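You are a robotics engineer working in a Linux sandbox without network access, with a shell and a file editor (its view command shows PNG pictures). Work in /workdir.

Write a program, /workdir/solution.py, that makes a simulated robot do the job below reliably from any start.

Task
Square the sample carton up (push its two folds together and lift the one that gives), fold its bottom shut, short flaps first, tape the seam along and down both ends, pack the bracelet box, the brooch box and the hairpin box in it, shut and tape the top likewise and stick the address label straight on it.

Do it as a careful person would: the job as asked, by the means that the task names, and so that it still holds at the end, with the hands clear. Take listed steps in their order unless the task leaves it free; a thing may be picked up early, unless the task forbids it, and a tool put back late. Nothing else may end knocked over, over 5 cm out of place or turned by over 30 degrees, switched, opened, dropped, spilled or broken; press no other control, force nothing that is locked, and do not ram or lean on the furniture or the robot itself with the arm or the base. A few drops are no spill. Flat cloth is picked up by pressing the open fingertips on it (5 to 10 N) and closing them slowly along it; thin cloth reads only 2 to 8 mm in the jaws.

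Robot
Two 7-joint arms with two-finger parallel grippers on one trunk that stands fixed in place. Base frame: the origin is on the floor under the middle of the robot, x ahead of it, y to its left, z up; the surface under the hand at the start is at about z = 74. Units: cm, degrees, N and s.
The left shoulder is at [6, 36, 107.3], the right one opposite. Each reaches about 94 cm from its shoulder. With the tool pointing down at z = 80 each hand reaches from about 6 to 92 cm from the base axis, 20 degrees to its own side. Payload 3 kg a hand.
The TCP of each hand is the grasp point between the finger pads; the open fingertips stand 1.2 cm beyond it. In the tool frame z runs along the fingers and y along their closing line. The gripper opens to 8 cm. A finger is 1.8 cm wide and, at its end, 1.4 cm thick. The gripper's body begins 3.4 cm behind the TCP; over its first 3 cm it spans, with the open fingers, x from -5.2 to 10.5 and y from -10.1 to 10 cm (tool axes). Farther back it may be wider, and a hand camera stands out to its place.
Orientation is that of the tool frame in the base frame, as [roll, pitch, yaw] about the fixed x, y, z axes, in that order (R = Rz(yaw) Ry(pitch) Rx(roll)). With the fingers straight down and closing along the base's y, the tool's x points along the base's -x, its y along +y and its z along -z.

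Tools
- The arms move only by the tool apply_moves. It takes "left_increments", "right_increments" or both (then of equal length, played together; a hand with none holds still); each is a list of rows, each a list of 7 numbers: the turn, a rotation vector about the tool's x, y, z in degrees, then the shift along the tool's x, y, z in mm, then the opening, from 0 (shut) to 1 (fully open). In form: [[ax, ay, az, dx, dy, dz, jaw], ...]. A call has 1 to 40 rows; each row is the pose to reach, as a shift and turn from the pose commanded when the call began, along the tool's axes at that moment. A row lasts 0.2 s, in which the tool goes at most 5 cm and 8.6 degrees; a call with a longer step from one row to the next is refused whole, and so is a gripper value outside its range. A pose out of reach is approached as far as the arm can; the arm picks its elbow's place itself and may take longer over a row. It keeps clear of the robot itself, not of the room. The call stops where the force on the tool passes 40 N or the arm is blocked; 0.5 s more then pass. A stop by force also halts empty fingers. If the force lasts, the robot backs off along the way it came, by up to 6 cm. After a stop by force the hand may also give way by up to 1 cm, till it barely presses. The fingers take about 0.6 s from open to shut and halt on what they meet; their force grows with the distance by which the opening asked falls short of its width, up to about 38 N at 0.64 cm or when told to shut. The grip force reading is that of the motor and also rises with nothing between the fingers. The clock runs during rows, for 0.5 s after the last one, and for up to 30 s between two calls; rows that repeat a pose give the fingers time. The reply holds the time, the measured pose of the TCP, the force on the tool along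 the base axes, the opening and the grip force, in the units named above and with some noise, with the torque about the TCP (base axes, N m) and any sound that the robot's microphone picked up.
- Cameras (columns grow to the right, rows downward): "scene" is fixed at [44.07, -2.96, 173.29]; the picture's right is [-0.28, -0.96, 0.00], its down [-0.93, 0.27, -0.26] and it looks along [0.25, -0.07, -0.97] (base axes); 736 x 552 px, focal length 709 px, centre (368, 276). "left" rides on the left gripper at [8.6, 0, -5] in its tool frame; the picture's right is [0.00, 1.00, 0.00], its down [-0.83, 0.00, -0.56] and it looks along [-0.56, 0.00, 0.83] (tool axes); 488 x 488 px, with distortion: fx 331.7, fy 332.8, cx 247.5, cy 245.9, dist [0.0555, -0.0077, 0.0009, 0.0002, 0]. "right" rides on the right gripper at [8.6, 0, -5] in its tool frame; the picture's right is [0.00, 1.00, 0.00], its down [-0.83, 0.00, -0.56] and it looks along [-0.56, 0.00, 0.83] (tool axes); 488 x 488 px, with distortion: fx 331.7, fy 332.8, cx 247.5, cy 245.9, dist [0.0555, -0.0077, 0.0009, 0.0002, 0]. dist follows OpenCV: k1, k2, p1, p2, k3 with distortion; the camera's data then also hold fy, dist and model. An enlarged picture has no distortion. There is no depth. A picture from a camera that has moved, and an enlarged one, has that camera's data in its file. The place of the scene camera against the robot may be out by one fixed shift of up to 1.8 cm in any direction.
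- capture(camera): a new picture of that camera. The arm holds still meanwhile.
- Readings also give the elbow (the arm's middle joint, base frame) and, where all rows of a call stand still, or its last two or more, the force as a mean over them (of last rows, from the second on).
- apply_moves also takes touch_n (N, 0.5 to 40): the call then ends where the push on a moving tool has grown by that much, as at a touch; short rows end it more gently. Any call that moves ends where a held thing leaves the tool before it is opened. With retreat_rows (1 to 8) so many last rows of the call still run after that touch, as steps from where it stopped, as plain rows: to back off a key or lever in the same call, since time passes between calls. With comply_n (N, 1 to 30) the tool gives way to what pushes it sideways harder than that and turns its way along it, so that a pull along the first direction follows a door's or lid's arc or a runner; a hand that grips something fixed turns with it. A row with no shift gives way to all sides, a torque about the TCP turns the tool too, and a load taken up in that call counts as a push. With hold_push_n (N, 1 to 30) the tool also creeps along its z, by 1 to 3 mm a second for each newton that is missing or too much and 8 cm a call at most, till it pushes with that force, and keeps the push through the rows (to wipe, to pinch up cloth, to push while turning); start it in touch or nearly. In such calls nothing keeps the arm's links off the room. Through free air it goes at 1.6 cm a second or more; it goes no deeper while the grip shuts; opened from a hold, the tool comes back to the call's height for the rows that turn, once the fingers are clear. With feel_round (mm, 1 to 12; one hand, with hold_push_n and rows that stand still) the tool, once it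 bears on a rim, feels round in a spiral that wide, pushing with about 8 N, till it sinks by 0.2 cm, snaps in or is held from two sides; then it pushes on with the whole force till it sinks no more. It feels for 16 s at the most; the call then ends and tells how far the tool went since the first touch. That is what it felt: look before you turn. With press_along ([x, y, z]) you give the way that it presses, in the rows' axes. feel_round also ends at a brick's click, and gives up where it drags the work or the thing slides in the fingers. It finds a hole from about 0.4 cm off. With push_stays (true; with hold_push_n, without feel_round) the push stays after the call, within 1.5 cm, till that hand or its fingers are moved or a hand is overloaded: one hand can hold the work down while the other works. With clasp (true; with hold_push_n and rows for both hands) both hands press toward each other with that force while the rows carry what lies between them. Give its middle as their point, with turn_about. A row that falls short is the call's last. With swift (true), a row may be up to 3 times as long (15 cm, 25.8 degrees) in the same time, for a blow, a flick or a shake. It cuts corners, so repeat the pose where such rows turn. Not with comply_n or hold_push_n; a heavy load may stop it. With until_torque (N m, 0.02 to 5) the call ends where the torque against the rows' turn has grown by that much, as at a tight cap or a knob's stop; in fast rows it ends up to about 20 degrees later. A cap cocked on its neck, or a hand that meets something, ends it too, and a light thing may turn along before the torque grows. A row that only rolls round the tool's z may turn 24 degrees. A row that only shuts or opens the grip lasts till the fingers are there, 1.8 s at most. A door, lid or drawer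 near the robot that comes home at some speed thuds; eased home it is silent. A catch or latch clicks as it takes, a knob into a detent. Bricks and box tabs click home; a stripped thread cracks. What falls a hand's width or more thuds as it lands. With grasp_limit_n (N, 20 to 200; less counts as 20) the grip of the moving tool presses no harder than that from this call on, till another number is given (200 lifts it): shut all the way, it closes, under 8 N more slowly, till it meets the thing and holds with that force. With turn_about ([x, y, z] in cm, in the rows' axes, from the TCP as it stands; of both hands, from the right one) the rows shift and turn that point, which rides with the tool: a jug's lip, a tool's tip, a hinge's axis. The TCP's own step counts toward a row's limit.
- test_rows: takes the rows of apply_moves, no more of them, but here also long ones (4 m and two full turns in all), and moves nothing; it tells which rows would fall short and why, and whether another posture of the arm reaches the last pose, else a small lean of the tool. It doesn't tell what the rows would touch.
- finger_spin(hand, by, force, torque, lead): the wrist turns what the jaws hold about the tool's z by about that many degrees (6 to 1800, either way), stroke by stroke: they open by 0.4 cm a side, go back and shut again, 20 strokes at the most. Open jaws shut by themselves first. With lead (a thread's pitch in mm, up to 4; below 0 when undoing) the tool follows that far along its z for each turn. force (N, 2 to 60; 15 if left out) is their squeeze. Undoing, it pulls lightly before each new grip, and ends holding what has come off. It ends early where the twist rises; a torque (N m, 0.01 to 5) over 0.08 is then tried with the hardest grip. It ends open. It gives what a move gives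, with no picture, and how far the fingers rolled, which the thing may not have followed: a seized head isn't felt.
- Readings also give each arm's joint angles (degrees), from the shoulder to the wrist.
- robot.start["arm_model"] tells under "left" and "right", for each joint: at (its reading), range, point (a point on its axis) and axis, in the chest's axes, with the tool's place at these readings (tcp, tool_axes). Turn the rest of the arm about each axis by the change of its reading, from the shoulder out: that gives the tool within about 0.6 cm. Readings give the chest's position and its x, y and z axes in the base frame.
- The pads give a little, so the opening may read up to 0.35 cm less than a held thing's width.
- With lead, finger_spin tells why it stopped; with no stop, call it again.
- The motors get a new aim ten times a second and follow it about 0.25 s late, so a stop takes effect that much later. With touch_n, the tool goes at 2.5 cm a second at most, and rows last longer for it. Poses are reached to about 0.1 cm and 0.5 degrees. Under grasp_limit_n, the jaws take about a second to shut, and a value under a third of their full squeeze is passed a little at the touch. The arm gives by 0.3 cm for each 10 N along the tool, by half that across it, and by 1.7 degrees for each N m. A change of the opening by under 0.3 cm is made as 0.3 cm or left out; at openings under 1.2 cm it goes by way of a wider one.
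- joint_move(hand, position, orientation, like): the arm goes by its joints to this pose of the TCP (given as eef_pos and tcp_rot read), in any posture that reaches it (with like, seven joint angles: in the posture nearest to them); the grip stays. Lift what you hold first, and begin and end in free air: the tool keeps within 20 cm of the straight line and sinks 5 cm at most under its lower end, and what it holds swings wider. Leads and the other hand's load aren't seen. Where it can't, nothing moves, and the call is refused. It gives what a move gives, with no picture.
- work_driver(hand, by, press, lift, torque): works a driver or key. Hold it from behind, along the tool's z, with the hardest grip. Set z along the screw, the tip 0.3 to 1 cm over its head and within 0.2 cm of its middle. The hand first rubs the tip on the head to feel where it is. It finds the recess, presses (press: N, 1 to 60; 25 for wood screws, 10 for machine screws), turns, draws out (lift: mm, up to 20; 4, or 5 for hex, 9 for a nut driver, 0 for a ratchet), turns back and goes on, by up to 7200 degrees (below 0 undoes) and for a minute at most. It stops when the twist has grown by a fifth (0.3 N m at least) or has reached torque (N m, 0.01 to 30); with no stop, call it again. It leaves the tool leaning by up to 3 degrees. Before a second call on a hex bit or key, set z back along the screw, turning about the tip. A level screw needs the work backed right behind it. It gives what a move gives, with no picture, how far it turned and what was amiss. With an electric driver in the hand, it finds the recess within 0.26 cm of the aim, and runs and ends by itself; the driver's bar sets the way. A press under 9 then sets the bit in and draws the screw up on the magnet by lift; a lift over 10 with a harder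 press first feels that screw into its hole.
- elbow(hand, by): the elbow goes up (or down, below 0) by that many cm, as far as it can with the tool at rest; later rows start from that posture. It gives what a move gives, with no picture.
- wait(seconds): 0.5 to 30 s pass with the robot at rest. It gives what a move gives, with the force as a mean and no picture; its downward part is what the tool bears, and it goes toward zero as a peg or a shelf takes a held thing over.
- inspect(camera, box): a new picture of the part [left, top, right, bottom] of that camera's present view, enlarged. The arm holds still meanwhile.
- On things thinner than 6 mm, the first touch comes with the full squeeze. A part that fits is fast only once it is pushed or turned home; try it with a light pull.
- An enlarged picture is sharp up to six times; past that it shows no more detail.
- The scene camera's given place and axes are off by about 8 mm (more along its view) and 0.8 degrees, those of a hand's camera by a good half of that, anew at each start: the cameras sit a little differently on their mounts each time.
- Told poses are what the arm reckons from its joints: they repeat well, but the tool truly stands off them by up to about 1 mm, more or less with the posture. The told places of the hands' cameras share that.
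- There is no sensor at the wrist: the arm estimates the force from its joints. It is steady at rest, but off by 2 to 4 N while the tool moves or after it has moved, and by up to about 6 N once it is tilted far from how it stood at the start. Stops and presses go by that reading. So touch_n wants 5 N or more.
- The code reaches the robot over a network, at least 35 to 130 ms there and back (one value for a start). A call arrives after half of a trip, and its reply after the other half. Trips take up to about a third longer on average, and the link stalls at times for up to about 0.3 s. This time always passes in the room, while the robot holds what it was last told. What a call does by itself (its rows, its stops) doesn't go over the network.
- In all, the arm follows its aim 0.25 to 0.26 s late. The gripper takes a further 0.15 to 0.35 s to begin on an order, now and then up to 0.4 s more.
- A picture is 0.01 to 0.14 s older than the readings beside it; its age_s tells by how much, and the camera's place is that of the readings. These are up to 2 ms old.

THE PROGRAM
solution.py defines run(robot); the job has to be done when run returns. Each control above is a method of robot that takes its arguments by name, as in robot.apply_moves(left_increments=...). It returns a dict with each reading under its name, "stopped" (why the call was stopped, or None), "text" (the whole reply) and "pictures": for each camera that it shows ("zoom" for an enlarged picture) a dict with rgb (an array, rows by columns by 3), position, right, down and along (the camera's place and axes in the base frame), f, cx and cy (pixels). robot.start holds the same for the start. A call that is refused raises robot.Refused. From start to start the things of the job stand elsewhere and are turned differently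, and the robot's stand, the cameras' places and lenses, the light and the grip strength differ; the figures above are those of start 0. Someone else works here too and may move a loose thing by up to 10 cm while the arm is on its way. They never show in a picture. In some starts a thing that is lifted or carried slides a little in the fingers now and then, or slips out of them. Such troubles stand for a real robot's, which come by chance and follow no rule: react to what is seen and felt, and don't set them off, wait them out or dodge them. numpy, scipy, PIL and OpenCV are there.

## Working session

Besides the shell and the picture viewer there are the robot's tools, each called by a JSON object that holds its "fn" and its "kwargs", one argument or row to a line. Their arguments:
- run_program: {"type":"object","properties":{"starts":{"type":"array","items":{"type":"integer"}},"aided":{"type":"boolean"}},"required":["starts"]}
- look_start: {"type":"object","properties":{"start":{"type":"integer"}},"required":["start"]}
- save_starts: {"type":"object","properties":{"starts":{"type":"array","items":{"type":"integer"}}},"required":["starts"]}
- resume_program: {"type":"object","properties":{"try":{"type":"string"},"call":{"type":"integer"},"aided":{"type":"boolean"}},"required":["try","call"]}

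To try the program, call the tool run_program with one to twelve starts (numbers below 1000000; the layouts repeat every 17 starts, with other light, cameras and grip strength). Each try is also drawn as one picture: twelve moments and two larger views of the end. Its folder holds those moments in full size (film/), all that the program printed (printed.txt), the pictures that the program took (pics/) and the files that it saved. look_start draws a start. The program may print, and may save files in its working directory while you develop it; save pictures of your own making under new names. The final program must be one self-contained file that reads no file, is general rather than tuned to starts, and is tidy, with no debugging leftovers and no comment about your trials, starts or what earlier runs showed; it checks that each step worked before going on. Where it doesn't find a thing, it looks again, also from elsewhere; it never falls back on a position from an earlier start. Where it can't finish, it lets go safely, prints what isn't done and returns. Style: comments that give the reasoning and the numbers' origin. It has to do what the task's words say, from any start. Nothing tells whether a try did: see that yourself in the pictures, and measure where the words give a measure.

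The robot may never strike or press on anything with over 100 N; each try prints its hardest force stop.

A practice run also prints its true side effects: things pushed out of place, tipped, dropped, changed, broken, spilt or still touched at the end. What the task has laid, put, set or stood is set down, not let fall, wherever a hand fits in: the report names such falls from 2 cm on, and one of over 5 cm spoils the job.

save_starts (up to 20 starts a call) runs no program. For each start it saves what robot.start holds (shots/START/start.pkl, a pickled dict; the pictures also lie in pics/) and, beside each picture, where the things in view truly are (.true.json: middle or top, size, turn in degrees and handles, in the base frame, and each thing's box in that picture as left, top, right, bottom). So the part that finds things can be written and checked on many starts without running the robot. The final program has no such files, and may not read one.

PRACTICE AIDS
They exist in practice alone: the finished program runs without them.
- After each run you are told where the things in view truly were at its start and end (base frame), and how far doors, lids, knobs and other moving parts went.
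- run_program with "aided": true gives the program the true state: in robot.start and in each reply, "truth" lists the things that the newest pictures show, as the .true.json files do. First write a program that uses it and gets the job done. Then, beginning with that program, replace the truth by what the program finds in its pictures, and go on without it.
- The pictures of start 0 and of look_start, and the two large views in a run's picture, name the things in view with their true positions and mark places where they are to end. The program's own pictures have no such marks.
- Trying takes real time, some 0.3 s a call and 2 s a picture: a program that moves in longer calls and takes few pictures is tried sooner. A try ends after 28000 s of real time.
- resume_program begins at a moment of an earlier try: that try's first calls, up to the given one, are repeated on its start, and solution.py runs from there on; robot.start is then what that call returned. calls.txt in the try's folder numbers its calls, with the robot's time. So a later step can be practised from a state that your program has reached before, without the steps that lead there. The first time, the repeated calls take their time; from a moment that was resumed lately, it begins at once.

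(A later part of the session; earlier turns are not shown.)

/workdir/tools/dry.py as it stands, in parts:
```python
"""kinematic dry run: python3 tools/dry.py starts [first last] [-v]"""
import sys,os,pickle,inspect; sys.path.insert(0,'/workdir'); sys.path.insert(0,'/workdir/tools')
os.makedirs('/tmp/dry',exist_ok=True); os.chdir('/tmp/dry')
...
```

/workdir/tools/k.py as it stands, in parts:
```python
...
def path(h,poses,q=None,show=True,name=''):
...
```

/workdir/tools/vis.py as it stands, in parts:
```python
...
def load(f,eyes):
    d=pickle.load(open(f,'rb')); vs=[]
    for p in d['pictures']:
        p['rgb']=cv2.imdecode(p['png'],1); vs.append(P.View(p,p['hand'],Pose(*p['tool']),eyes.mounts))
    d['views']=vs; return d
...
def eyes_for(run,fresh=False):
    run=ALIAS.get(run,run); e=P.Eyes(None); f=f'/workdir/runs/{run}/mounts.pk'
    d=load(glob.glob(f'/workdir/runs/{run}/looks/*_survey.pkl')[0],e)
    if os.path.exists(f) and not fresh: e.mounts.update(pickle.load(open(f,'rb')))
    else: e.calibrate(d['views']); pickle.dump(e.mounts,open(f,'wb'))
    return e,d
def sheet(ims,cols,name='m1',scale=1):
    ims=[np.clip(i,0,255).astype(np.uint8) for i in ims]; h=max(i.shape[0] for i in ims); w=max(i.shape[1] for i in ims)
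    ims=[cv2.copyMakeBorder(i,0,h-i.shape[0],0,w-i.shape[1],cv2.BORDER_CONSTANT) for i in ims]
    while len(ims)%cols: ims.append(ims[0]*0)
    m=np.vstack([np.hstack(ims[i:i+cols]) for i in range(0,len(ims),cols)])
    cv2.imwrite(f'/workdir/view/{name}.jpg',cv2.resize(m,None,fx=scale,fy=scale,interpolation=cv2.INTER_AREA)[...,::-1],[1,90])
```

```bash
cd /workdir && cat src/c_eyes.py && sed -n 1,330p src/d_job.py
```

```text
# ---------------------------------------------------------------- pictures

class View:
    """An undistorted picture from a hand's camera, with the camera's calibrated pose."""

    BINS = 12       # edge directions that are told apart

    def __init__(self, picture, hand, tool_pose, mounts):
        self.hand, self.tool, self.mounts = hand, tool_pose, mounts
        self.focal, self.centre = vec(picture['f'], picture.get('fy', picture['f'])), vec(picture['cx'], picture['cy'])
        K = np.array([[self.focal[0], 0, self.centre[0]], [0, self.focal[1], self.centre[1]], [0, 0, 1]])
        self.size = picture['rgb'].shape[1::-1]
        maps = cv2.initUndistortRectifyMap(K, vec(*picture.get('dist', [0] * 5)), None, K, self.size, cv2.CV_32FC1)
        self.rgb = cv2.remap(picture['rgb'], *maps, cv2.INTER_CUBIC, borderMode=cv2.BORDER_REPLICATE).astype(np.float32)
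        axes = Rotation.from_matrix(np.column_stack([picture[axis] for axis in ('right', 'down', 'along')]))
        self.told = Pose(vec(*picture['position']), axes.as_matrix())
        # Pixels that show the room, and not the picture's rim or the hand's own fingers.
        usable = cv2.remap(np.ones(self.size[::-1], np.uint8), *maps, cv2.INTER_NEAREST)
        for side in (-1, 1):
            finger = [(x, side * (tool_pose.gap / 2 + y), z) for x in (-1.1, 1.1)
                      for y, z in ((-0.1, 1.3), (1.6, 1.3), (0, -4.5), (3.4, -4.5))]
            cv2.fillConvexPoly(usable, cv2.convexHull(self.project(tool_pose.place(finger)).astype(np.int32)), 0)
        self.usable = cv2.erode(usable, np.ones((9, 9)), borderValue=0).astype(np.float32)
        self.edge_maps = {}

    @property
    def pose(self):
        return self.told @ self.mounts[self.hand]

    def project(self, points):
        pose = self.pose
        local = (points - pose.p) @ pose.R
        return local[..., :2] / np.maximum(local[..., 2:], 0.5) * self.focal + self.centre

    def on_plane(self, pixels, z):
        """Where these pixels' rays meet the level plane at height z."""
        pose, flat = self.pose, (np.asarray(pixels) - self.centre) / self.focal
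        rays = np.concatenate([flat, np.ones_like(flat[..., :1])], axis=-1) @ pose.R.T
        return pose.p + rays * (z - pose.p[2]) / np.minimum(rays[..., 2:], -1e-3)

    @staticmethod
    def read(image, pixels):
        """An image's values at pixels given in an array of rows by columns."""
        return cv2.remap(image, np.clip(pixels, -9, 9999).astype(np.float32), None, cv2.INTER_LINEAR)

    def sees(self, pixels):
        return self.read(self.usable, pixels) > 0.5


class Plan:
    """A level grid over the table, onto which views are laid."""

    def __init__(self, z, step, low=(15, -110), high=(115, 60)):
        x, y = np.meshgrid(np.arange(low[0], high[0], step), np.arange(low[1], high[1], step), indexing='ij')
        self.points, self.step = np.dstack([x, y, np.full_like(x, z)]), step

    def lay(self, view, image, farthest=75):
        """The image on this grid, and where the view covers it."""
        pixels = view.project(self.points)
        near = np.linalg.norm(self.points - view.pose.p, axis=2) < farthest
        return view.read(image, pixels), view.sees(pixels) & near


class Eyes:
    def __init__(self, arms):
        self.arms = arms
        self.mounts = {hand: Pose(np.zeros(3), np.eye(3)) for hand in HANDS}    # each camera's error, in its own axes

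    def look(self, *hands):
        return [View(self.arms.call('capture', camera=hand)['pictures'][hand], hand, self.arms.pose(hand), self.mounts)
                for hand in hands]

    # ------------------------------------------------------------ calibration

    def grain_matches(self, views, reach):
        """Pairs of pixels in two views that show the same spot of the table's grain."""
        plan, half = Plan(TABLE, 0.15), 16
        far = half + round(reach / plan.step)
        laid = []
        for view in views:
            grey, seen = plan.lay(view, np.log(view.rgb.mean(axis=2) + 8), 60)
            grain = cv2.GaussianBlur(grey, (0, 0), 0.8) - cv2.GaussianBlur(grey, (0, 0), 5)
            laid.append((view, grain, cv2.erode(seen.astype(np.uint8), np.ones((2 * half + 5,) * 2))))
        matches = []
        for (one, grain, seen), (two, other, also) in itertools.combinations(laid, 2):
            pairs = []
            for i, j in np.argwhere((seen & also)[far:-far:24, far:-far:24]) * 24 + far:
                likeness = cv2.matchTemplate(other[i - far:i + far + 1, j - far:j + far + 1],
                                             grain[i - half:i + half + 1, j - half:j + half + 1], cv2.TM_CCOEFF_NORMED)
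                _, best, _, (col, row) = cv2.minMaxLoc(likeness)
                if best > 0.7 and 0 < min(row, col) and max(row, col) < len(likeness) - 1:
                    peak = [at + (c - a) / (2 * (2 * b - a - c) + 1e-9) for at, (a, b, c) in (
                        (row, likeness[row - 1:row + 2, col]), (col, likeness[row, col - 1:col + 2]))]
                    pairs.append((plan.points[i, j], plan.points[i, j] + vec(*peak, far - half) * plan.step
                                  - (far - half) * plan.step))
            if pairs:
                here, there = np.swapaxes(pairs, 0, 1)
                matches.append((one, one.project(here), two, two.project(there)))
        return matches

    def calibrate(self, views):
        """Correct each camera's mount until all views put the table's grain in the same places."""
        def misfit(errors):
            for hand, error in zip(HANDS, errors.reshape(2, 6)):
                self.mounts[hand] = Pose(error[:3], Rotation.from_rotvec(error[3:], degrees=True).as_matrix())
            gaps = [(one.on_plane(here, TABLE) - two.on_plane(there, TABLE))[:, :2] for one, here, two, there in matches]
            return np.concatenate(gaps + [0.05 * errors.reshape(6, 2)]).ravel()
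        errors = np.zeros(12)
        # Half a centimetre and half a degree on two mounts add up to 2.5 cm on the table at the most.
        for reach, scale in ((2.7, 0.3), (0.8, 0.06)):
            matches = self.grain_matches(views, reach)
            fit = least_squares(misfit, errors, loss='cauchy', f_scale=scale)
            errors = fit.x
            gaps = np.linalg.norm(misfit(errors).reshape(-1, 2), axis=1)
        self.calibration = errors, len(gaps), np.median(gaps)
        if (gaps < 0.2).sum() < 60:
            raise Snag('the cameras could not be calibrated on the table')


# ---------------------------------------------------------------- the job

class Job:
    """The steps. Each looks before it touches and checks what it has done."""

    # With the seam at this heading the right hand can draw the gun along it while the left holds the flaps.
    SEAM = -60

    def __init__(self, robot):
        self.arms = Arms(robot)
        self.eyes = Eyes(self.arms)
        self.boxes = {}             # those on the table
        self.carton = self.gun = self.label = self.table = None
        self.flat_place = self.work_place = None

    # ------------------------------------------------------------ looking round

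    def survey(self):
        """Calibrate the hand cameras on three views each and find all the things in those views."""
        arms = self.arms
        arms.move({hand: arms.aim[hand].at_height(112).opened(OPEN) for hand in HANDS})
        pictures = []
        for x, y, z, yaw in ((48, 34, 114, 0), (60, 42, 110, 90), (68, 26, 108, 180)):
            # Mirrored about y = -15, the middle of the things' usual spread.
            arms.hop({'right': Pose(vec(x, -15 - y, z), upright(-direction(yaw))),
                      'left': Pose(vec(x, -15 + y, z), upright(-direction(-yaw)))}, z)
            pictures += self.eyes.look(*HANDS)
        self.eyes.calibrate(pictures)
        self.table = self.eyes.table(pictures)
        self.carton = self.eyes.flat_carton(pictures)
        self.gun = self.eyes.gun(pictures)
        self.label = self.eyes.label(pictures)
        self.boxes = {name: self.eyes.box(name, pictures) for name in BOXES}
        # The flat carton and the right hand beside it need 25.5 cm from the gun; farther right than
        # y = -26 the left hand would not reach. The standing carton keeps 8 cm to the left of that.
        gun_edge = self.gun.place([ROLL, ROLLER, -6.3 * X])[:, 1] + (ROLL_RADIUS, 1.2, 1.1)
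        y = max(gun_edge.max() + 25.5, -26)
        self.flat_place, self.work_place = vec(57, y, 0), vec(55, np.clip(y + 8, -15, -10), 0)

    def view_carton(self, *loose, hands=HANDS, apart=13):
        """Look at the carton from beyond its ends and measure its place and the angles named as loose."""
        k = self.carton
        z = max(104, k.height + 16)
        goals = {'right': Pose(k.c + apart * k.a + z * Z, upright(k.a), OPEN),
                 'left': Pose(k.c - apart * k.a + z * Z, upright(-k.a), OPEN)}
        self.arms.hop({hand: goal for hand, goal in goals.items() if hand in hands}, z)
        self.carton = self.eyes.carton(self.eyes.look(*hands), k, loose)
        return self.carton

    # ------------------------------------------------------------ gift boxes

    def feeder_block(self):
        """The feeder with the label's overhang."""
        return (self.label @ Pose(vec(1.3, 0, -FEEDER[2] / 2), np.eye(3)), FEEDER + 2.6 * X)

    def open_carton_block(self, c, heading):
        """The upright carton with its long flaps spread."""
        return (lying_at(c + (TABLE + 8.7) * Z, heading), vec(LONG + 1, WIDE + 2 * FLAP + 1, 17.4))

    def work_blocks(self):
        """The room near the table that the carton, the hands and the gun will sweep."""
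        def patch(c, heading, length, width):
            return lying_at(c + TABLE * Z, heading), vec(length, width, 20)
        k = self.carton
        turn = wrap(-90 - k.heading)
        blocks = [patch(k.c + t * (self.flat_place - k.c), k.heading + t * turn, 37, 24.6) for t in (0, 0.33, 0.66, 1)]
        blocks += [patch(self.flat_place, -90, 48, 24.6), patch(self.flat_place, -90, 61, 4)]    # hands, camera
        blocks += [patch(self.work_place, self.SEAM, 24, 32), patch(self.work_place, self.SEAM, 50, 8)]
        return blocks

    @staticmethod
    def box_outline(name, box):
        steps = np.linspace(-0.5, 0.5, 5)
        return box.place([BOXES[name] * (x, y, 0) for x in steps for y in steps])

    def obstacles(self, name):
        """What stands in the way of a hand that takes this box."""
        blocks = [self.feeder_block()] + [(box, BOXES[other]) for other, box in self.boxes.items() if other != name]
        if self.carton.stage == 'upright':
            blocks.append(self.open_carton_block(self.carton.c, self.carton.heading))
        return blocks

    @staticmethod
    def box_grip(name, end, inset, lean, depth):
        """A hand's pose in the box's axes: `inset` from one end, leaning toward the other, tips `depth` below the lid."""
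        length, width, height = BOXES[name]
        return Pose(vec(end * (inset - length / 2), 0, height / 2 + TIP - depth), tool(end * X, lean, end * X),
                    min(OPEN, width + 2.4))

    def room_for(self, hand, pose, blocks):
        arms = self.arms
        return min(clearance(arms.outline(hand, pose), blocks), arms.spare_reach(hand, pose),
                   1 + arms.spare_roll(hand, pose) / 15)

    def packing_grips(self, name):
        """The hand's body is wider than the carton, so the TCP stays 6 cm over its floor.

        The two boxes that go on the floor are held by one end and hang aslant, so that their other end
        reaches down to it. The bracelet box goes on top of them and is held level.
        """
        inset, lean, depth = (4.0, 0, 1.9) if name == 'bracelet' else (1.3, 20, 1.2)
        return [self.box_grip(name, end, inset, lean, depth) for end in (1, -1)]

    def parking_grips(self, name):
        return [self.box_grip(name, end, BOXES[name][0] / 2 + off, lean, 1.9)
                for lean, off in ((0, 0), (15, 0), (0, -2), (0, 2), (25, 0)) for end in (1, -1)]

    def spot_quality(self, name, box, work):
        """Room left, in cm, for a box that waits here until it is packed."""
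        outline = self.box_outline(name, box)
        others = self.obstacles(name)
        room = min(clearance(outline, work), self.table.margin(outline) - 1, clearance(outline, others) - 2)
        if room > -3:
            others.append(self.open_carton_block(self.work_place, self.SEAM))
            room = min(room, max(self.room_for('left', box @ grip, others) for grip in self.packing_grips(name)))
        return room

    def clear_workplace(self):
        """Move the gift boxes out of the room that the work on the carton needs."""
        work = self.work_blocks()
        for name in sorted(BOXES, key=lambda name: -self.boxes[name].p[1]):
            if self.spot_quality(name, self.boxes[name], work) > 1:
                continue
            z = TABLE + BOXES[name][2] / 2
            spots = [lying_at((x, y, z), heading) for x in range(40, 82, 2) for y in range(0, 44, 2)
                     for heading in (90, 45, 0, -45)]
            # Up to 2 cm of room count; beyond that, spots far out on the left leave most for the next box.
            spot = max(spots, key=lambda s: min(self.spot_quality(name, s, work), 2) + 0.02 * s.p[1])
            self.carry_box(name, spot)

    def take_box(self, name, choose):
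        """Look at a box from above, grasp it as `choose` says (a hand and a grip) and lift it a little."""
        arms = self.arms
        for attempt in range(4):
            hand, grip = choose(self.boxes[name])
            pose = self.boxes[name] @ grip
            high = max(102, self.carton.height + 14)
            if np.linalg.norm(level(arms.aim[hand].p - pose.p)) > 12 or angle_between(arms.aim[hand].R, pose.R) > 30:
                arms.hop({hand: pose.at_height(high)}, high)
            arms.go(hand, pose + 11 * Z, settle=2)
            was, self.boxes[name] = self.boxes[name], self.eyes.box(name, self.eyes.look(hand), self.boxes[name])
            if np.linalg.norm(self.boxes[name].p - was.p) > 1.5:
                continue
            pose = self.boxes[name] @ grip
            arms.go(hand, [pose + 4 * Z, pose], step=1.5)
            arms.grip(hand, 0, grasp_limit_n=20)
            if abs(arms.width(hand) - BOXES[name][1]) < 0.6:
                arms.shift(hand, 5 * Z, step=1)
                return hand, grip
            arms.grip(hand, grip.gap)
            arms.shift(hand, 11 * Z)
        raise Snag(f'could not grasp the {name} box')

    def carry_box(self, name, spot):
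        arms = self.arms
        blocks = self.obstacles(name)
        spots = [spot, spot @ lying_at((0, 0, 0), 180)]

        def room_at(hand, grip, box):
            return self.room_for(hand, box @ grip, blocks)

        def choose(box):
            return max(itertools.product(HANDS, self.parking_grips(name)), key=lambda option: min(
                room_at(*option, box), max(room_at(*option, s) for s in spots), 1.5))
        hand, grip = self.take_box(name, choose)
        spot = max(spots, key=lambda s: min(room_at(hand, grip, s), 1.5) - 1e-3 * angle_between(s.R, self.boxes[name].R))
        pose = spot @ grip.opened(0)
        arms.hop({hand: pose + 3 * Z}, 97)
        arms.go(hand, pose + (-0.1 * Z), step=0.6)
        arms.grip(hand, grip.gap)
        arms.shift(hand, 11 * Z)
        self.boxes[name] = self.eyes.box(name, self.eyes.look(hand), spot)
        arms.park(hand)

    def pack(self):
        """Brooch and hairpin box go side by side on the floor, the bracelet box across them.

        So all stay about 1 cm clear of the short flaps, which swing down past level when they are creased.
        """
        arms = self.arms
        # The TCP's place along a and n, its height, and the camera's heading from a.
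        places = {'brooch': (1.9, -2.0, 80.8, 194), 'hairpin': (-2.9, 2.4, 80.8, 10), 'bracelet': (0, 1.25, 81.0, -90)}
        for name, (along, across, z, turn) in places.items():
            self.view_carton(hands=['right'], apart=24)

            def choose(box):
                return 'left', max(self.packing_grips(name),
                                   key=lambda grip: self.room_for('left', box @ grip, self.obstacles(name)))
            self.take_box(name, choose)
            del self.boxes[name]

            def goal():
                k = self.carton
                return Pose(k.c + along * k.a + across * k.n + z * Z, upright(direction(k.heading + turn)))
            arms.hop({'left': goal().at_height(101)}, 104)
            pictures = self.eyes.look(*HANDS)
            self.carton = self.eyes.carton(pictures, self.carton)
            self.eyes.held_box(name, pictures[0], arms.pose('left'))
            arms.go('left', [goal().at_height(101), goal() + 2 * Z], step=2)
            arms.go('left', goal(), step=0.5, settle=2)
            arms.grip('left', BOXES[name][1] + 0.5)
            arms.go('left', goal().at_height(100))
            self.eyes.packed_box(name, self.eyes.look(*HANDS), self.carton)
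        arms.grip('left', OPEN, grasp_limit_n=200)

    # ------------------------------------------------------------ setting the carton up

    def drag_flat(self):
        """Slide the flat carton, under two fingertips, to where both hands reach its folds."""
        arms = self.arms
        for attempt in range(6):
            k = self.carton
            arms.hop({'right': Pose(k.c - 6 * X + 104 * Z, upright(-X), OPEN)}, 104)
            k = self.carton = self.eyes.carton(self.eyes.look('right'), k)
            turn = wrap(-90 - k.heading)
            if np.linalg.norm(k.c - self.flat_place) < 1.5 and abs(turn) < 4:
                return
            turn = float(np.clip(turn, -50, 50))
            start = Pose(k.c + 3 * k.a + 78 * Z, upright(-direction(np.clip(k.heading + 90, -50, 50))))
            arms.go('right', [start + 8 * Z, start])
            arms.shift('right', -3 * Z, step=0.5, touch_n=6)
            arms.shift('right', -0.25 * Z)      # 8 N, at the arm's 0.3 cm per 10 N
            k = self.carton = replace(k, c=self.flat_place, heading=k.heading + turn)
            arms.go('right', Pose(k.c + 3 * k.a + arms.aim['right'].p[2] * Z, turned(Z, turn) @ start.R), step=1, turn=2)
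        raise Snag('the flat carton does not follow the fingers')

    def open_tube(self):
        """Push the two folds together and lift the right one, which gives, until the creases have taken a set."""
        arms = self.arms
        k = self.view_carton()
        h, R = k.a, upright(-k.a)
        # The left fingertips reach down to the table; the right ones meet only the upper layer's edge.
        def beside(distance, up=0):
            return {'right': Pose(k.c + distance * h + (76 + up) * Z, R, 4.8),
                    'left': Pose(k.c - distance * h + (75.25 + up) * Z, R, 4.8)}
        arms.hop(beside(21.3, 4), 100)
        arms.move(beside(21.3), step=1)
        if not arms.move(beside(18), step=0.3, touch_n=8):
            raise Snag('the folds are not between the hands')
        fold = level(arms.pose('left').p + arms.pose('right').p) / 2 - 18.5 * h + TABLE * Z

        # A TCP is 0.8 cm from the fold that it touches; 0.8 cm further in, the hands push with 20 N.
        def right(angle, squeeze, up):
            corner = fold + 22 * h + CARD * Z + 15 * (cosd(angle) * h + sind(angle) * Z)
            return Pose(corner + (0.8 - squeeze + CARD * sind(angle)) * h + up * Z, R)

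        def left(angle, squeeze, lean):
            back = CARD * sind(angle) + 0.8 * cosd(lean) + 0.9 * sind(lean) - squeeze
            return Pose(fold - back * h + (0.05 + TIP * cosd(lean) + 0.6 * sind(lean)) * Z, tool(h, lean, -h))
        # The wall's angle, the squeeze, the left hand's lean away from the rising wall, the right TCP over its fold.
        arc = ((2, .8, 0, 1.12), (6, .8, 0, 1.12), (14, .8, 0, 1.1), (22, .4, 0, 1.0), (35, .25, 5, .7),
               (45, .25, 12, .5), (55, .25, 20, .3), (68, .25, 21, .3))
        for part, step in ((arc[:1], 0.3), (arc[1:], 0.6)):
            arms.move({'right': [right(angle, squeeze, up) for angle, squeeze, _, up in part],
                       'left': [left(angle, squeeze, lean) for angle, squeeze, lean, _ in part]},
                      step=step, turn=2, settle=2)
        arms.go('right', [right(angle, -0.3, 1) for angle in (55, 45, 35, 25)] + [right(20, -2, 1)], step=0.7)
        arms.move({'left': arms.aim['left'] + (10 * Z - 2 * h), 'right': arms.aim['right'] + 10 * Z})
        self.carton = replace(k, c=level(fold) + 18 * h, skew=20)
        if self.view_carton('skew').skew < 10:
            raise Snag('the carton has not opened')

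    def stand_tube(self):
        """Take the upper bottom flap by its edge; the tube then hangs bottom up and is stood on its top flaps."""
        arms, k = self.arms, self.carton
        e = k.n
        # 1 cm right of the tube's middle, so that it hangs level.
        edge = k.c + 1 * k.a - (WALL / 2 + FLAP) * e + (k.height + 0.8) * Z

        def at(inward, z, lean, gap):
            return Pose(level(edge) + inward * e + z * Z, tool(e, lean, -k.a), gap)
        arms.park('right', high=104)
        arms.hop({'left': at(-2, edge[2], 45, OPEN)}, 100)
        arms.go('left', at(3.3, edge[2], 45, OPEN), step=1)
        arms.go('left', [at(3.3, 84, 55, 4), at(3.0, 87, 60, 1.6)], step=1, turn=3)
        arms.grip('left', 0)
        if not 0.05 < arms.width('left') < 0.8:
            raise Snag('the flap is not between the fingers')
        a, n = direction(self.SEAM), direction(self.SEAM + 90)
        goal = Pose(self.work_place + WIDE / 2 * n - 6 * a, upright(-a))
        arms.go('left', [at(8, 97, 30, None), goal.at_height(101)], step=2, turn=4)
        arms.go('left', goal.at_height(94), step=0.5, touch_n=5)
        arms.grip('left', 2)
        arms.shift('left', 7 * Z)
        skew = 28
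        self.carton = Carton(self.work_place + WIDE / 2 * (n - direction(self.SEAM + skew)), self.SEAM, 'bottom up', skew)
        self.view_carton('skew')

    def push_short_flap(self, hand, k, aside):
        """Fold a bottom short flap in with open jaws, then stay behind its wall as a fence."""
        m = k.inward(hand)
        hinge = k.c - 11 * m + k.rim * Z

        def at(inward, up, lean):
            return Pose(hinge + aside * k.n + inward * m + up * Z, tool(m, lean, -Z), OPEN)
        self.arms.go(hand, [at(-1.8, -0.5, 48), at(-1.8, 4, 52), at(0.8, 3.6, 62), at(2, 2, 63), at(2, 0.6, 55),
                            at(2, 0.2, 52), at(1.8, -0.3, 48)], step=0.7, turn=3)
        self.arms.wait(4)
        self.arms.go(hand, [at(1.5, 3.5, 50), at(-3, 3, 50), at(-3, -2, 50), at(-1.8, -2, 50)], step=1.5)

    def square_up(self):
        """The right hand holds the far wall by its flap, the left swings the end wall square and a little past.

        The tube would spring back; the first short flap, once it is in, keeps it square.
        """
        arms, was = self.arms, self.carton
        a, n = was.a, was.n
        k = replace(was, c=was.c + WIDE / 2 * (direction(was.heading + was.skew) - n), skew=90)
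        pinch = Pose(k.c + WIDE / 2 * n + 2 * a + (k.height - 1.7) * Z, tool(-a, 25, Z), 2.4)

        def wall(angle, off=0):
            along, normal = -direction(k.heading + angle), direction(k.heading + angle - 90)
            corner = k.c + 7.5 * n - 11 * a
            return Pose(corner + 7.2 * along - (1.8 + off) * normal + (k.rim - 2.2) * Z, tool(normal, 45, -Z), OPEN)
        # With its elbow turned in, the left arm's wrist stays clear of its limits all through the swing.
        arms.hop({'left': wall(was.skew, 3.5).at_height(108), 'right': pinch + (5 * Z + 2 * a)}, 110,
                 {'left': [80, 17, -70, 110, 53, 94, -129]})
        arms.go('right', pinch, step=1)
        arms.grip('right', 0)
        if not 0.05 < arms.width('right') < 0.8:
            raise Snag('the far flap is not between the fingers')
        arms.go('left', wall(was.skew, 3.5))
        arms.go('left', [wall(angle) for angle in np.linspace(was.skew, 108, 9)], step=1, turn=3)
        arms.wait(6)
        arms.go('left', [wall(100), wall(90)], step=1, turn=3)
        self.push_short_flap('left', k, 0.4)
        arms.grip('right', 2.4)
        arms.hop({'right': Pose(k.c + 14.5 * a + k.rim * Z, tool(-a, 48, -Z), OPEN)}, 110)
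```

```bash
cd /workdir && sed -n 330,610p src/d_job.py
```

```text
        arms.hop({'right': Pose(k.c + 14.5 * a + k.rim * Z, tool(-a, 48, -Z), OPEN)}, 110)
        self.push_short_flap('right', k, 0)
        arms.move({hand: arms.aim[hand] + (-3 * k.inward(hand)) for hand in HANDS})
        self.carton = replace(k, skew=87.4).folded(left=65, right=65)
        self.view_carton('left', 'right')

    # ------------------------------------------------------------ flaps

    def crease_short_flaps(self, closest):
        """Fold both short flaps so far past level that they rest there.

        A crease keeps about two thirds of the angle that it is held at for some seconds. Each hand
        straddles an end wall and closes its inner finger to `closest` from it, with the flap in between.
        """
        arms, k = self.arms, self.carton

        def both(inner, up, gap=OPEN):
            poses = {}
            for hand in ('right', 'left'):
                m = k.inward(hand)
                # The cameras are on the near side, turned outward a little to clear each other.
                camera = -k.n * cosd(12) - m * sind(12)
                poses[hand] = Pose(k.c + (inner - gap / 2 - 11) * m + (k.rim + up) * Z, tool(m, 8, camera), gap)
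            return poses

        def follow(*points, **options):
            poses = [both(*point) for point in points]
            arms.move({hand: [pose[hand] for pose in poses] for hand in HANDS}, **options)
        if min(k.flaps[side] for side in SHORT_FLAPS) < 40:
            arms.hop(both(-2.8, 4.2), k.rim + 20)
            follow((-0.5, 4.0), (1.4, 3.4), (2.4, 2.0), step=0.8)
        else:
            arms.hop(both(2.4, 6), k.rim + 20)
        follow((2.4, -2.2), step=0.8, settle=2)
        follow((1.3, -2.2, 3.2), (closest, -2.2, 2 * closest + 0.6), step=0.8, settle=6)
        arms.wait(8)
        follow((2.3, -2.2), step=1, settle=5)
        follow((2.3, 6), step=1, settle=3)
        self.carton = k.folded(left=92, right=92)
        self.view_carton(*SHORT_FLAPS)

    def spread_long_flaps(self):
        """Bend the long flaps outward, far past where they should rest, to make room for a hand."""
        arms = self.arms
        k = self.carton

        def both(angle, lean, inward=0, up=0):
            poses = {}
            for hand, side in (('right', 'near'), ('left', 'far')):
                m = k.inward(side)
                poses[hand] = tip_at(k.on_flap(side, angle, 5.5, 1) + (inward + 0.18) * m + up * Z, tool(m, lean, -m), 0.9, OPEN)
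            return poses
        arms.hop(both(0, 25, 2, 4), 107)
        way = [both(0, 25, 2)] + [both(*step) for step in (
            (0, 25), (-20, 25), (-40, 25), (-60, 15), (-80, 8), (-100, 0), (-115, 0), (-130, 0))]
        arms.move({hand: [poses[hand] for poses in way] for hand in HANDS}, step=0.8, settle=2)
        arms.move(both(-60, 0, 0, 4))
        self.carton = k.folded(near=-75, far=-75)
        self.view_carton(*LONG_FLAPS)

    @staticmethod
    def behind_flap(k, side, angle, along, out=4.8):
        """Open jaws on the outside of a long flap. They grip too well to slide, so they follow its arc."""
        m = k.inward(side)
        lean = float(np.interp(angle, (-30, 0, 90), (20, 25, 38)))
        R = tool(m, lean, -Z)
        if angle < -lean:       # the flap's edge lies on the fingers' sides
            point = k.on_flap(side, angle, FLAP, -1) + (FLAP - out) * R[:, 2]
        else:
            point = k.on_flap(side, angle, out, -1)
        return tip_at(point + along * k.a, R, float(np.interp(angle + lean, (70, 110), (-0.9, 0.9))), OPEN)

    def shut_long_flaps(self):
        """Shut both long flaps, one under each hand, then hold both down with the left hand alone."""
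        arms, k = self.arms, self.carton
        sides = {'right': 'near', 'left': 'far'}

        def both(angle):
            return {'right': self.behind_flap(k, 'near', angle, 5.5), 'left': self.behind_flap(k, 'far', angle, 0)}
        first = min(k.flaps[side] for side in LONG_FLAPS) - 5
        outside = {hand: pose + (-2.5 * k.inward(sides[hand])) for hand, pose in both(first).items()}
        arms.hop(outside, k.rim + 18)
        way = [both(angle) for angle in np.linspace(first, 90, math.ceil((90 - first) / 15) + 1)]
        arms.move({hand: [poses[hand] for poses in way] for hand in HANDS}, step=0.8, settle=2)
        arms.move({hand: pose + (-0.45 * Z) for hand, pose in both(90).items()}, step=0.3)
        arms.wait(8)

        # The left hand lets its flap rise and comes back from the left end, a finger on either side of the seam.
        def straddle(angle):
            return tip_at(k.on_flap('far', angle, 6, -1) - 8 * k.a - 1.7 * k.n, tool(k.a, 20, -k.a), 0.9, 3.4)
        back = [both(angle)['left'] for angle in (75, 60, 45, 30, 15)]
        arms.go('left', back + [back[-1] + (6 * Z + k.n)], step=1.5)
        arms.hop({'left': straddle(10) + 3 * Z}, k.rim + 18)
        arms.go('left', [straddle(angle) for angle in (10, 25, 40, 55, 70, 80, 90)], step=0.8)
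        arms.shift('left', -0.6 * Z, step=0.3, settle=2)
        arms.go('right', [arms.aim['right'] + 1.5 * Z, arms.aim['right'] + (8 * Z - 5 * k.n)])
        self.carton = k.folded(near=90, far=90)
        self.view_carton(hands=['right'], apart=18)

    # ------------------------------------------------------------ taping

    def gun_posture(self, pose):
        """Elbow out and wrist turned over: the usual posture cannot lean the hand forward so near the base."""
        bearing = heading_of(pose.p - SHOULDER['right'])
        return [bearing - 50, 45, 38, 120, -90, 10, -120 + bearing - self.gun.heading]

    def take_gun(self):
        """Grasp the handle next to the roll, leaning so that its tail bears on the hand: the gun is nose-heavy."""
        arms = self.arms
        grip = Pose(vec(3.5, 0, 0.15), tool(X, 29, X), 4.8)
        pose = self.gun @ grip
        arms.hop({'right': pose + 18 * Z}, 104, {'right': self.gun_posture(pose)})
        for attempt in range(3):
            was, self.gun = self.gun, self.eyes.gun(self.eyes.look('right'), self.gun)
            pose = self.gun @ grip
            if attempt and np.linalg.norm(self.gun.p - was.p) < 1.5:
                break
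            arms.go('right', pose + 11 * Z, settle=2)
        arms.go('right', [pose + 5 * Z, pose + 1 * Z])
        arms.go('right', pose + (-0.3 * Z), step=0.3)
        arms.grip('right', 0, grasp_limit_n=200)
        if abs(arms.width('right') - 2.2) > 0.5:
            raise Snag("the gun's handle is not between the fingers")
        arms.shift('right', 12 * Z, step=1.5)
        arms.shift('right', 20 * Z)

    def held_gun(self):
        """The hand's pose in the gun's axes."""
        return self.eyes.held_gun(self.eyes.look('right')[0], self.arms.pose('right'))

    def return_gun(self):
        arms = self.arms
        pose = self.gun @ self.held_gun()
        arms.swing('right', pose + 24 * Z, self.gun_posture(pose))
        pose = self.gun @ self.held_gun()
        arms.go('right', pose + 2 * Z)
        arms.go('right', pose + (-1 * Z), step=0.4, touch_n=5)
        arms.grip('right', 4.8)
        arms.shift('right', 18 * Z)
        self.gun = self.eyes.gun(self.eyes.look('right'), self.gun)

    def tape_seam(self):
        """Roll the tape up the right end wall, along the seam and down the left end wall, and cut it there."""
        arms, k = self.arms, self.carton
        top = k.rim + 0.2
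        self.take_gun()
        grip = self.held_gun()

        def roller(s, up, lean=0):
            """The roller's axle s along the way from the middle and `up` over the top; the gun leans forward."""
            R = turned(-k.n, lean) @ np.column_stack([-Z, k.a, -k.n])
            return Pose(k.c - s * k.a + (top + up) * Z - R @ ROLLER, R) @ grip
        arms.swing('right', roller(-20, 96 - top if top < 90 else 8), [-80, 80, 85, 125, -115, 16, 33])
        arms.go('right', [roller(-17, 1), roller(-15, -5.3, 6)])
        grip = self.held_gun()
        # The axle is 12.55 from the middle when the roller touches an end wall; the rest is pressure. Sideways
        # the gun yields in the jaws at about 5 N, so the way leads ever deeper to keep that force up.
        arms.go('right', [roller(-13.2, -5.3, 6), roller(-11.5, -5.3, 6)], step=0.4, settle=2)
        arms.go('right', roller(-10.9, -0.7, 6), step=0.4, settle=1)
        # The roller would catch on the flaps' edge: it passes 0.5 cm over it and then comes down.
        arms.go('right', [roller(-12.2, -0.3, 3), roller(-12.2, 0.8), roller(-11.6, 1.7), roller(-10.6, 1.7)], step=0.4)
        arms.go('right', roller(-10.6, 1.0), step=0.3, settle=2)
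        arms.go('right', roller(-2, 1.0), step=0.7)

        # The tape now holds the flaps. The left hand clears the way and steadies the carton from the far side.
        hold = Pose(k.c - 2 * k.a + 6.3 * k.n + (top + 1.5) * Z, tool(-k.n, 35, -Z), 4.8)
        arms.go('left', [arms.aim['left'] + 6 * Z, replace(arms.aim['left'], p=k.c - 16 * k.a + 14 * k.n + (top + 12) * Z)])
        arms.swing('left', hold + (6 * Z + 3 * k.n), [-20, 60, 50, 80, 20, 90, -110])
        arms.go('left', hold + 1 * Z)
        arms.go('left', hold + (-1 * Z), step=0.4, settle=2)
        # The blade trails the roller: the gun leans forward to keep it off the wall, and back again to cut.
        arms.go('right', [roller(3, 1, 20), roller(9, 1, 50)], step=1, turn=3)
        arms.go('right', [roller(11.5, 1, 55), roller(12.3, 0.6, 62), roller(12.3, -0.2, 66), roller(11.6, -0.9, 66),
                          roller(11.2, -2, 66), roller(11, -5, 66)], step=0.4, turn=2, settle=2)
        arms.go('right', [roller(11.4, -5, 54), roller(11.5, -5, 46), roller(11.7, -5, 38)], step=0.5, turn=2, settle=2)
        arms.go('right', roller(15, -5, 35), step=0.5)
        arms.go('right', roller(18, 3, 30), step=1)
        arms.shift('left', 8 * Z + 3 * k.n)
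        arms.go('right', roller(0, 12))
        arms.shift('left', 10 * Z + 12 * k.n - 12 * k.a)
        self.return_gun()
        self.view_carton()

    def turn_over(self):
        """Clamp the end walls between the open hands and roll the carton over about its seam."""
        arms, k = self.arms, self.carton
        held = 84.5         # a little below the weight's middle, clear of the walls' lower edge
        stood = TABLE + k.rim + CARD - held

        def both(c, z, roll, pitch, off=0):
            poses = {}
            for hand in ('right', 'left'):
                m, edge = k.inward(hand), 0.9 * np.sign(pitch)
                R = tool(m, 90 - pitch, Z)
                # 0.5 cm inside the wall's face gives a clamping force of about 12 N.
                p = (0.5 - 11.36 - off) * m + edge * Z - R @ vec(edge, 0, TIP)
                poses[hand] = Pose(c + z * Z, turned(k.a, roll)) @ Pose(p, R, OPEN)
            return poses
        arms.hop(both(k.c, held, 0, 26, 5), 106, {'right': [9, 46, -8, 94, 56, 88, 32], 'left': [16, 24, 16, 136, 144, 41, 8]})
        arms.move(both(k.c, held, 0, 26), step=0.5, settle=2)
        to = self.work_place
        way = [both(k.c, held + 4, 0, 20)] + [both(to, 94, roll, 0) for roll in (0, 60, 120, 180)] + [both(to, stood + 3, 180, -40)]
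        arms.move({hand: [poses[hand] for poses in way] for hand in HANDS}, step=2, turn=6)
        arms.move(both(to, stood - 0.3, 180, -40), step=0.15, touch_n=6)
        arms.move({hand: arms.aim[hand] + (-3 * k.inward(hand)) for hand in HANDS}, step=0.7)
        self.carton = Carton(to, k.heading, 'upright', 180 - k.skew)
        self.view_carton()

    # ------------------------------------------------------------ label

    def stick_label(self):
        """Peel the label off by its overhang and lay it, far end first, along the top's far flap."""
        arms = self.arms
        arms.park('right')
        # Any flatter than 50 degrees from the vertical, the hand's body would meet the table.
        R = tool(X, 50, Y)
        grip = Pose(vec(1.6 - LABEL[0] / 2, 0, 0.3) - TIP * R[:, 2], R, 3.6)
        for attempt in range(3):
            over = Pose(self.label.p - 3 * self.label.R[:, 0] + 20 * Z, tool(self.label.R[:, 0], 10, -self.label.R[:, 0]), OPEN)
            arms.hop({'left': over}, 104)
            was, self.label = self.label, self.eyes.label(self.eyes.look('left'), self.label)
            if np.linalg.norm(self.label.p - was.p) < 2:
                break
        pose, u = self.label @ grip, self.label.R[:, 0]
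        bearing = heading_of(pose.p - SHOULDER['left'])
        arms.hop({'left': pose + (1 * Z - 4 * u)}, 102, {'left': [-bearing - 40, 58, 48, 95, -125, 35, 12]})
        self.eyes.look('left')
        arms.go('left', pose, step=1)
        arms.grip('left', 0)
        arms.go('left', [pose.opened(0) + rise for rise in (2 * Z, 5 * Z + u, 9 * Z + 2 * u, 15 * Z + 2 * u)], step=1)
        k = self.view_carton(hands=['right'], apart=22)
        top = k.rim + CARD / 2

        def lay(along, up, gap=0):
            return Pose(k.c + WIDE / 4 * k.n + along * k.a + (top + up) * Z, tool(k.a, 50, k.n), gap)

        def dab(along, up, lean):
            return tip_at(k.c + WIDE / 4 * k.n + along * k.a + (top + up) * Z, tool(-k.a, lean, k.a), 0.9 * (lean > 0), 3.2)
        # Its free end hangs 7.2 cm ahead of the TCP and 8.6 cm below it.
        arms.go('left', lay(-1.7, 13))
        self.eyes.look(*HANDS)
        arms.go('left', [lay(-1.7, 8.8), lay(-2, 8.2), lay(-3.2, 6), lay(-4.4, 4), lay(-5, 2.6)], step=0.7)
        # The glue holds the lower finger too: the right hand pins the label while the left one pulls away.
        arms.go('right', [dab(8, 8, 20), dab(4, 1, 20)])
        arms.go('right', dab(4, -0.4, 20), step=0.4, settle=2)
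        arms.grip('left', 1)
        arms.go('left', [lay(-6.5, 2.8, 1), lay(-8.5, 3.5, 1), lay(-12, 8, 1), lay(-14, 14, 1)], step=0.5)
        arms.park('left')
        for along in (4.6, 2.3, 0, -2.3, -4.6):
            arms.go('right', [arms.aim['right'] + 2 * Z, dab(along, 1.5, 0)])
            arms.go('right', dab(along, -0.3, 0), step=0.5, settle=3)
        self.view_carton()
        self.eyes.stuck_label(self.eyes.look(*HANDS), self.carton)

    # ------------------------------------------------------------ all of it

    def steps(self):
        return [('find the things', self.survey),
                ('clear the workplace', self.clear_workplace),
                ('bring the flat carton within reach', self.drag_flat),
                ('open the carton', self.open_tube),
                ('stand it bottom up', self.stand_tube),
                ('square it up', self.square_up),
                ('fold the short bottom flaps', lambda: self.crease_short_flaps(1.3)),
                ('fold the long bottom flaps', self.shut_long_flaps),
                ('tape the bottom', self.tape_seam),
                ('turn it over', self.turn_over),
                ('spread its top', self.spread_long_flaps),
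                ('pack the boxes', self.pack),
                ('fold the short top flaps', lambda: self.crease_short_flaps(1.0)),
                ('fold the long top flaps', self.shut_long_flaps),
                ('tape the top', self.tape_seam),
                ('stick the label on', self.stick_label),
                ('clear the hands', lambda: self.arms.park(*HANDS))]
```

```bash
cd /workdir && cat dev.py tools/vis.py; cat tools/full.sh tools/res.sh tools/brief.sh; ls runs | tail -20; ls runs/074_start0/looks
```

```text
"""dev driver: logging, truth stand-ins, dumps, resume"""
import sys, pickle, os, traceback, time, importlib, builtins
sys.path.insert(0,'/workdir')
src=''.join(open(f'/workdir/src/{f}').read() for f in sorted(os.listdir('/workdir/src')) if f.endswith('.py'))
open('/workdir/prog.py','w').write(src)
import prog as P
from prog import *
np.set_printoptions(precision=2, suppress=True, linewidth=150)
def log(*a):
    with open('log.txt','a') as f: builtins.print(*a, file=f)
def fmt(v,n=1): return '['+' '.join(f'{x:.{n}f}' for x in v)+']'
class D: pass
def setup(robot,first_call=0):
    D.n=first_call; D.truth={}; D.seen={}; D.step=''; D.looks=[]; D.robot=robot
    note(robot.start)
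def note(rep):
    for t in rep.get('truth') or []:
        k=t['name'].replace('sample carton ',''); D.truth[k]=t; D.seen[k]=D.n
_call=P.Arms.call
def call(self,control,**kw):
    D.n+=1
    try: rep=_call(self,control,**kw)
    except self.robot.Refused as e: log(f'#{D.n} REFUSED {control}',e); D.n-=D.refused_free; raise
    note(rep)
    if control in ('apply_moves','joint_move','wait'):
        hs=[h for h in HANDS if h+'_increments' in kw or kw.get('hand')==h] or HANDS
        o=''
        for h in hs:
            o+=f" {h[0].upper()}{fmt(self.pose(h).p)} F{fmt(self.force(h),0)} w{self.width(h):.1f}"+(f"/{rep[h+'_grip_force']:.0f}" if rep[h+'_grip_force']>3 else '')
            q=np.array(rep[h+'_joint angles']); lo=np.array([-164,-99,-164,6,-164,-33,-209]); hi=np.array([164,99,164,174,164,179,119])
            if control=='joint_move' or np.minimum(q-lo,hi-q).min()<8: o+=' q'+fmt(q,0)
        extra=[l[:170] for l in rep['text'].split('\n') if not l.startswith(('left_','right_','clock','chest','left joints','right joints','stop','truth'))]
        log(f"#{D.n} {control[0]}{o}",(rep['stopped'] or '')[8:110],*extra)
    return rep
D.refused_free=1
P.Arms.call=call
def fresh(k): return D.seen.get(k,-9)>=D.n-3
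def tpose(t,off=0): return lying_at(t['centre'],t['yaw']+off)
def true_box(name,guess=None):
    p=tpose(D.truth[name+' box'],90)
    if guess is not None and p.R[:,0]@guess.R[:,0]<0: p=p@lying_at((0,0,0),180)
    return p
def true_gun():
    p=tpose(D.truth['blue tape gun'])@lying_at((-9.3,-1.7,0),0); p.p[2]=TABLE+GUN_MIDDLE; return p
def true_held(tl):
    t=D.truth['blue tape gun']; h,c=tl.inverse().place([t['handles'][0],t['centre']]); u=unit((c-h)*(1,0,1)); v=-Y
    return Pose((h+c-9.3*u)/2*(1,0,1),np.column_stack([u,v,np.cross(u,v)])).inverse()
def true_label(): return tpose(D.truth['address label'],90)
def true_carton(g):
    t=D.truth['sample carton']; a=direction(t['yaw']); n=np.cross(Z,a)
    sk=[(D.seen[k],v(D.truth[k]['now'])) for k,v in (('left wall',lambda x:x),('right wall',lambda x:x),('back wall',lambda x:180-x)) if k in D.truth]
    sk=max(sk)[1] if sk else 2
    c=level(t['centre'])
    if g.stage=='lying': return replace(g,c=c+7.5*cosd(sk)*a,heading=t['yaw'],skew=sk)
    w='bottom' if g.stage=='bottom up' else 'top'
    names=dict(left='left',right='right',near='front',far='back') if w=='bottom' else dict(left='left',right='right',near='back',far='front')
    fl={s:(D.truth[f'{k} {w} flap']['now'] if fresh(f'{k} {w} flap') else g.flaps[s]) for s,k in names.items()}
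    if w=='bottom': c=c+7.5*direction(t['yaw']+sk)+0.18*n
    else: sk=180-sk; c=c-7.5*direction(t['yaw']+sk)-0.18*n
    return replace(g,c=c,heading=t['yaw'],skew=sk,flaps=fl)
def show(k): return f"{k.stage} c{fmt(k.c[:2])} h{k.heading:.1f} sk{k.skew:.0f} "+' '.join(f'{s[0]}{v:.0f}' for s,v in k.flaps.items())
def dump(kind,pictures,**kw):
    ps=[]
    for p in pictures:
        d=dict(p if isinstance(p,dict) else p.data); d['png']=cv2.imencode('.png',d.pop('rgb'))[1]; d.pop('truth',None); ps.append(d)
    os.makedirs('looks',exist_ok=True)
    pickle.dump(dict(kind=kind,step=D.step,pictures=ps,truth={k:v for k,v in D.truth.items() if fresh(k)},**kw),open(f'looks/{D.n:04d}_{kind}.pkl','wb'))
class TrueTable:
    def __init__(s,y): s.y=y
    def margin(s,pts): return min(s.y-pts[:,1].max(),pts[:,0].min()-39)
class TrueEyes(P.Eyes):
    def look(self,*hands):
        out=[]
        for h in hands:
            p=self.arms.call('capture',camera=h)['pictures'][h]; p['hand']=h; q=self.arms.pose(h); p['tool']=(q.p,q.R,q.gap); out.append(p)
        return out
    def calibrate(self,pics): dump('survey',pics); D.survey=dict(D.truth); pickle.dump(D.truth,open('looks/survey_truth.pk','wb'))
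    def table(self,pics): return TrueTable(D.truth['label feeder']['centre'][1]+22)
    def flat_carton(self,pics): return true_carton(Carton(0*X,0))
    def gun(self,pics,guess=None):
        if guess: dump('gun',pics,guess=guess,true=true_gun())
        log('   gun',fmt(true_gun().p),true_gun().heading); return true_gun()
    def label(self,pics,guess=None):
        if guess: dump('label',pics,guess=guess,true=true_label())
        return true_label()
    def box(self,name,pics,guess=None):
        t=true_box(name,guess)
        if guess: dump('box',pics,guess=guess,true=t,name=name); log('   box',name,fmt(t.p),round(t.heading),'off',fmt(t.p-guess.p),'tilt',D.truth[name+' box']['tilt'],'' if fresh(name+' box') else 'STALE')
        return t
    def carton(self,pics,guess,loose=()):
        if not fresh('sample carton'): self.arms.call('capture',camera='scene')
        t=true_carton(guess); dump('carton',pics,guess=guess,true=t,loose=loose)
        log('   carton',show(t),'off',fmt((t.c-guess.c)[:2]),round(t.heading-guess.heading,1),'z',D.truth['sample carton']['centre'][2],'tilt',D.truth['sample carton']['tilt'],'' if fresh('sample carton') else 'STALE')
        return t
    def held_box(self,name,pic,tool): dump('heldbox',[pic],name=name); log('   held',{k:v for k,v in D.truth[name+' box'].items() if k in('centre','yaw','tilt')})
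    def packed_box(self,name,pics,k):
        dump('packed',pics,name=name,carton=k); t=D.truth[name+' box']; d=vec(*t['centre'])-k.c
        log('   packed',name,round(d@k.a,1),round(d@k.n,1),t['centre'][2],round(wrap(t['yaw']+90-k.heading,180)),t['tilt'])
    def held_gun(self,pic,tool):
        g=true_held(tool); dump('heldgun',[pic],true=g); log('   heldgun',fmt(g.p,2),round(math.degrees(math.asin(g.R[0,2])),1)); return g
    def stuck_label(self,pics,k):
        dump('stuck',pics,carton=k); t=D.truth['address label']; d=vec(*t['centre'])-k.c
        log('   stuck',round(d@k.a,1),round(d@k.n,1),t['foot_top_z'],round(wrap(t['yaw']+90-k.heading,180)),t['tilt'])
def drive(robot,first=0,last=99,state=None,eyes=TrueEyes,patch=None):
    job=P.Job(robot); job.eyes=eyes(job.arms); n0=0
    if state:
        s=pickle.load(open(f'/workdir/runs/{state}/state{first}.pk','rb')); n0=s['n']
        job.__dict__.update(s['job']); job.eyes.__dict__.update(s['eyes']); job.arms.aim=s['aim']
    setup(robot,n0)
    if state: D.truth={**s['truth'],**D.truth}; D.seen={**s['seen'],**D.seen}
    if patch: patch(job)
    for i,(name,step) in enumerate(job.steps()):
        if i<first: continue
        pickle.dump(dict(n=D.n,truth=D.truth,seen=D.seen,aim=job.arms.aim,job={k:v for k,v in job.__dict__.items() if k not in('arms','eyes')},eyes={k:v for k,v in job.eyes.__dict__.items() if k!='arms'}),open(f'state{i}.pk','wb'))
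        if i>last: break
        D.step=name; log(f'STEP {i} {name} call {D.n}')
        try: step()
        except Exception as e:
            log('FAIL',i,name,repr(e)[:200]); log(''.join(traceback.format_tb(e.__traceback__)[-3:]) if not isinstance(e,Snag) else '')
            job.arms.call('capture',camera='scene'); break
    else: log('DONE')
import sys,os,pickle,glob,time; sys.path.insert(0,'/workdir')
import dev
from prog import *
import prog as P
from builtins import print
fmt=dev.fmt
def load(f,eyes):
    d=pickle.load(open(f,'rb')); vs=[]
    for p in d['pictures']:
        p['rgb']=cv2.imdecode(p['png'],1); vs.append(P.View(p,p['hand'],Pose(*p['tool']),eyes.mounts))
    d['views']=vs; return d
ALIAS={'069_start4':'067_start4','070_start4':'067_start4','073_start4':'067_start4'}
def eyes_for(run,fresh=False):
    run=ALIAS.get(run,run); e=P.Eyes(None); f=f'/workdir/runs/{run}/mounts.pk'
    d=load(glob.glob(f'/workdir/runs/{run}/looks/*_survey.pkl')[0],e)
    if os.path.exists(f) and not fresh: e.mounts.update(pickle.load(open(f,'rb')))
    else: e.calibrate(d['views']); pickle.dump(e.mounts,open(f,'wb'))
    return e,d
def sheet(ims,cols,name='m1',scale=1):
    ims=[np.clip(i,0,255).astype(np.uint8) for i in ims]; h=max(i.shape[0] for i in ims); w=max(i.shape[1] for i in ims)
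    ims=[cv2.copyMakeBorder(i,0,h-i.shape[0],0,w-i.shape[1],cv2.BORDER_CONSTANT) for i in ims]
    while len(ims)%cols: ims.append(ims[0]*0)
    m=np.vstack([np.hstack(ims[i:i+cols]) for i in range(0,len(ims),cols)])
    cv2.imwrite(f'/workdir/view/{name}.jpg',cv2.resize(m,None,fx=scale,fy=scale,interpolation=cv2.INTER_AREA)[...,::-1],[1,90])
#!/bin/bash
printf "import sys; sys.path.insert(0,'/workdir')\nimport dev\ndef run(robot): dev.drive(robot,last=${1:-99}${2:+,eyes=dev.$2})\n" > /workdir/solution.py
#!/bin/bash
# res.sh run step [last] [eyes]: write a resuming solution.py and tell the call
r=$(basename $(ls -d /workdir/runs/$1* | tail -1))
printf "import sys; sys.path.insert(0,'/workdir')\nimport dev\ndef run(robot): dev.drive(robot,first=$2,last=${3:-99},state='$r'${4:+,eyes=dev.$4})\n" > /workdir/solution.py
echo $r $(python3 -c "
import sys,pickle; sys.path.insert(0,'/workdir'); import prog
print(pickle.load(open('/workdir/runs/$r/state$2.pk','rb'))['n'])")
#!/bin/bash
# brief.sh run_glob [tail]
for r in $(ls -d /workdir/runs/$1* | sort -V); do echo "== $(basename $r)"; grep -v "^#" $r/log.txt | cut -c1-130 | tail -${2:-200}; done
060_start4
061_start4
062_start4
063_start4
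064_start4
065_start4
066_start4
067_start4
068_start4
069_start4
070_start4
071_start4
072_start4
073_start4
074_start0
074_start13
074_start3
074_start7
074_start8
074_start9
0014_survey.pkl
0018_box.pkl
0028_box.pkl
0034_box.pkl
0044_box.pkl
0048_carton.pkl
0055_carton.pkl
0060_carton.pkl
0075_carton.pkl
0091_carton.pkl
0116_carton.pkl
0129_carton.pkl
0145_carton.pkl
0148_gun.pkl
0150_gun.pkl
0156_heldgun.pkl
0159_heldgun.pkl
0178_heldgun.pkl
0180_heldgun.pkl
0185_gun.pkl
0191_carton.pkl
0204_carton.pkl
0216_carton.pkl
0218_carton.pkl
0222_box.pkl
0230_carton.pkl
0230_heldbox.pkl
0236_packed.pkl
0238_carton.pkl
0243_box.pkl
0251_carton.pkl
0251_heldbox.pkl
0257_packed.pkl
0259_carton.pkl
0264_box.pkl
0272_carton.pkl
0272_heldbox.pkl
0278_packed.pkl
0294_carton.pkl
0310_carton.pkl
0313_gun.pkl
0315_gun.pkl
0321_heldgun.pkl
0324_heldgun.pkl
0343_heldgun.pkl
0345_heldgun.pkl
0350_gun.pkl
0356_carton.pkl
0361_label.pkl
0369_carton.pkl
0395_carton.pkl
0397_stuck.pkl
survey_truth.pk
```

```bash
cd /workdir && cat > exp.py <<'EOF'
import sys; sys.path.insert(0,'/workdir/tools')
from vis import *
e,d=eyes_for('074_start0')
sheet([v.rgb for v in d['views']],3)
ims=[]
for f in sorted(glob.glob('runs/074_start0/looks/*_carton.pkl'))[:8]:
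    d=load(f,e); 
    for v in d['views']:
        im=v.rgb.copy(); cv2.putText(im,os.path.basename(f)[:4]+v.hand,(5,20),0,0.6,(255,0,0),2); ims.append(im)
sheet(ims[:12],4,'m2',0.85)
EOF
python3 exp.py
```

```text
(no output)
```

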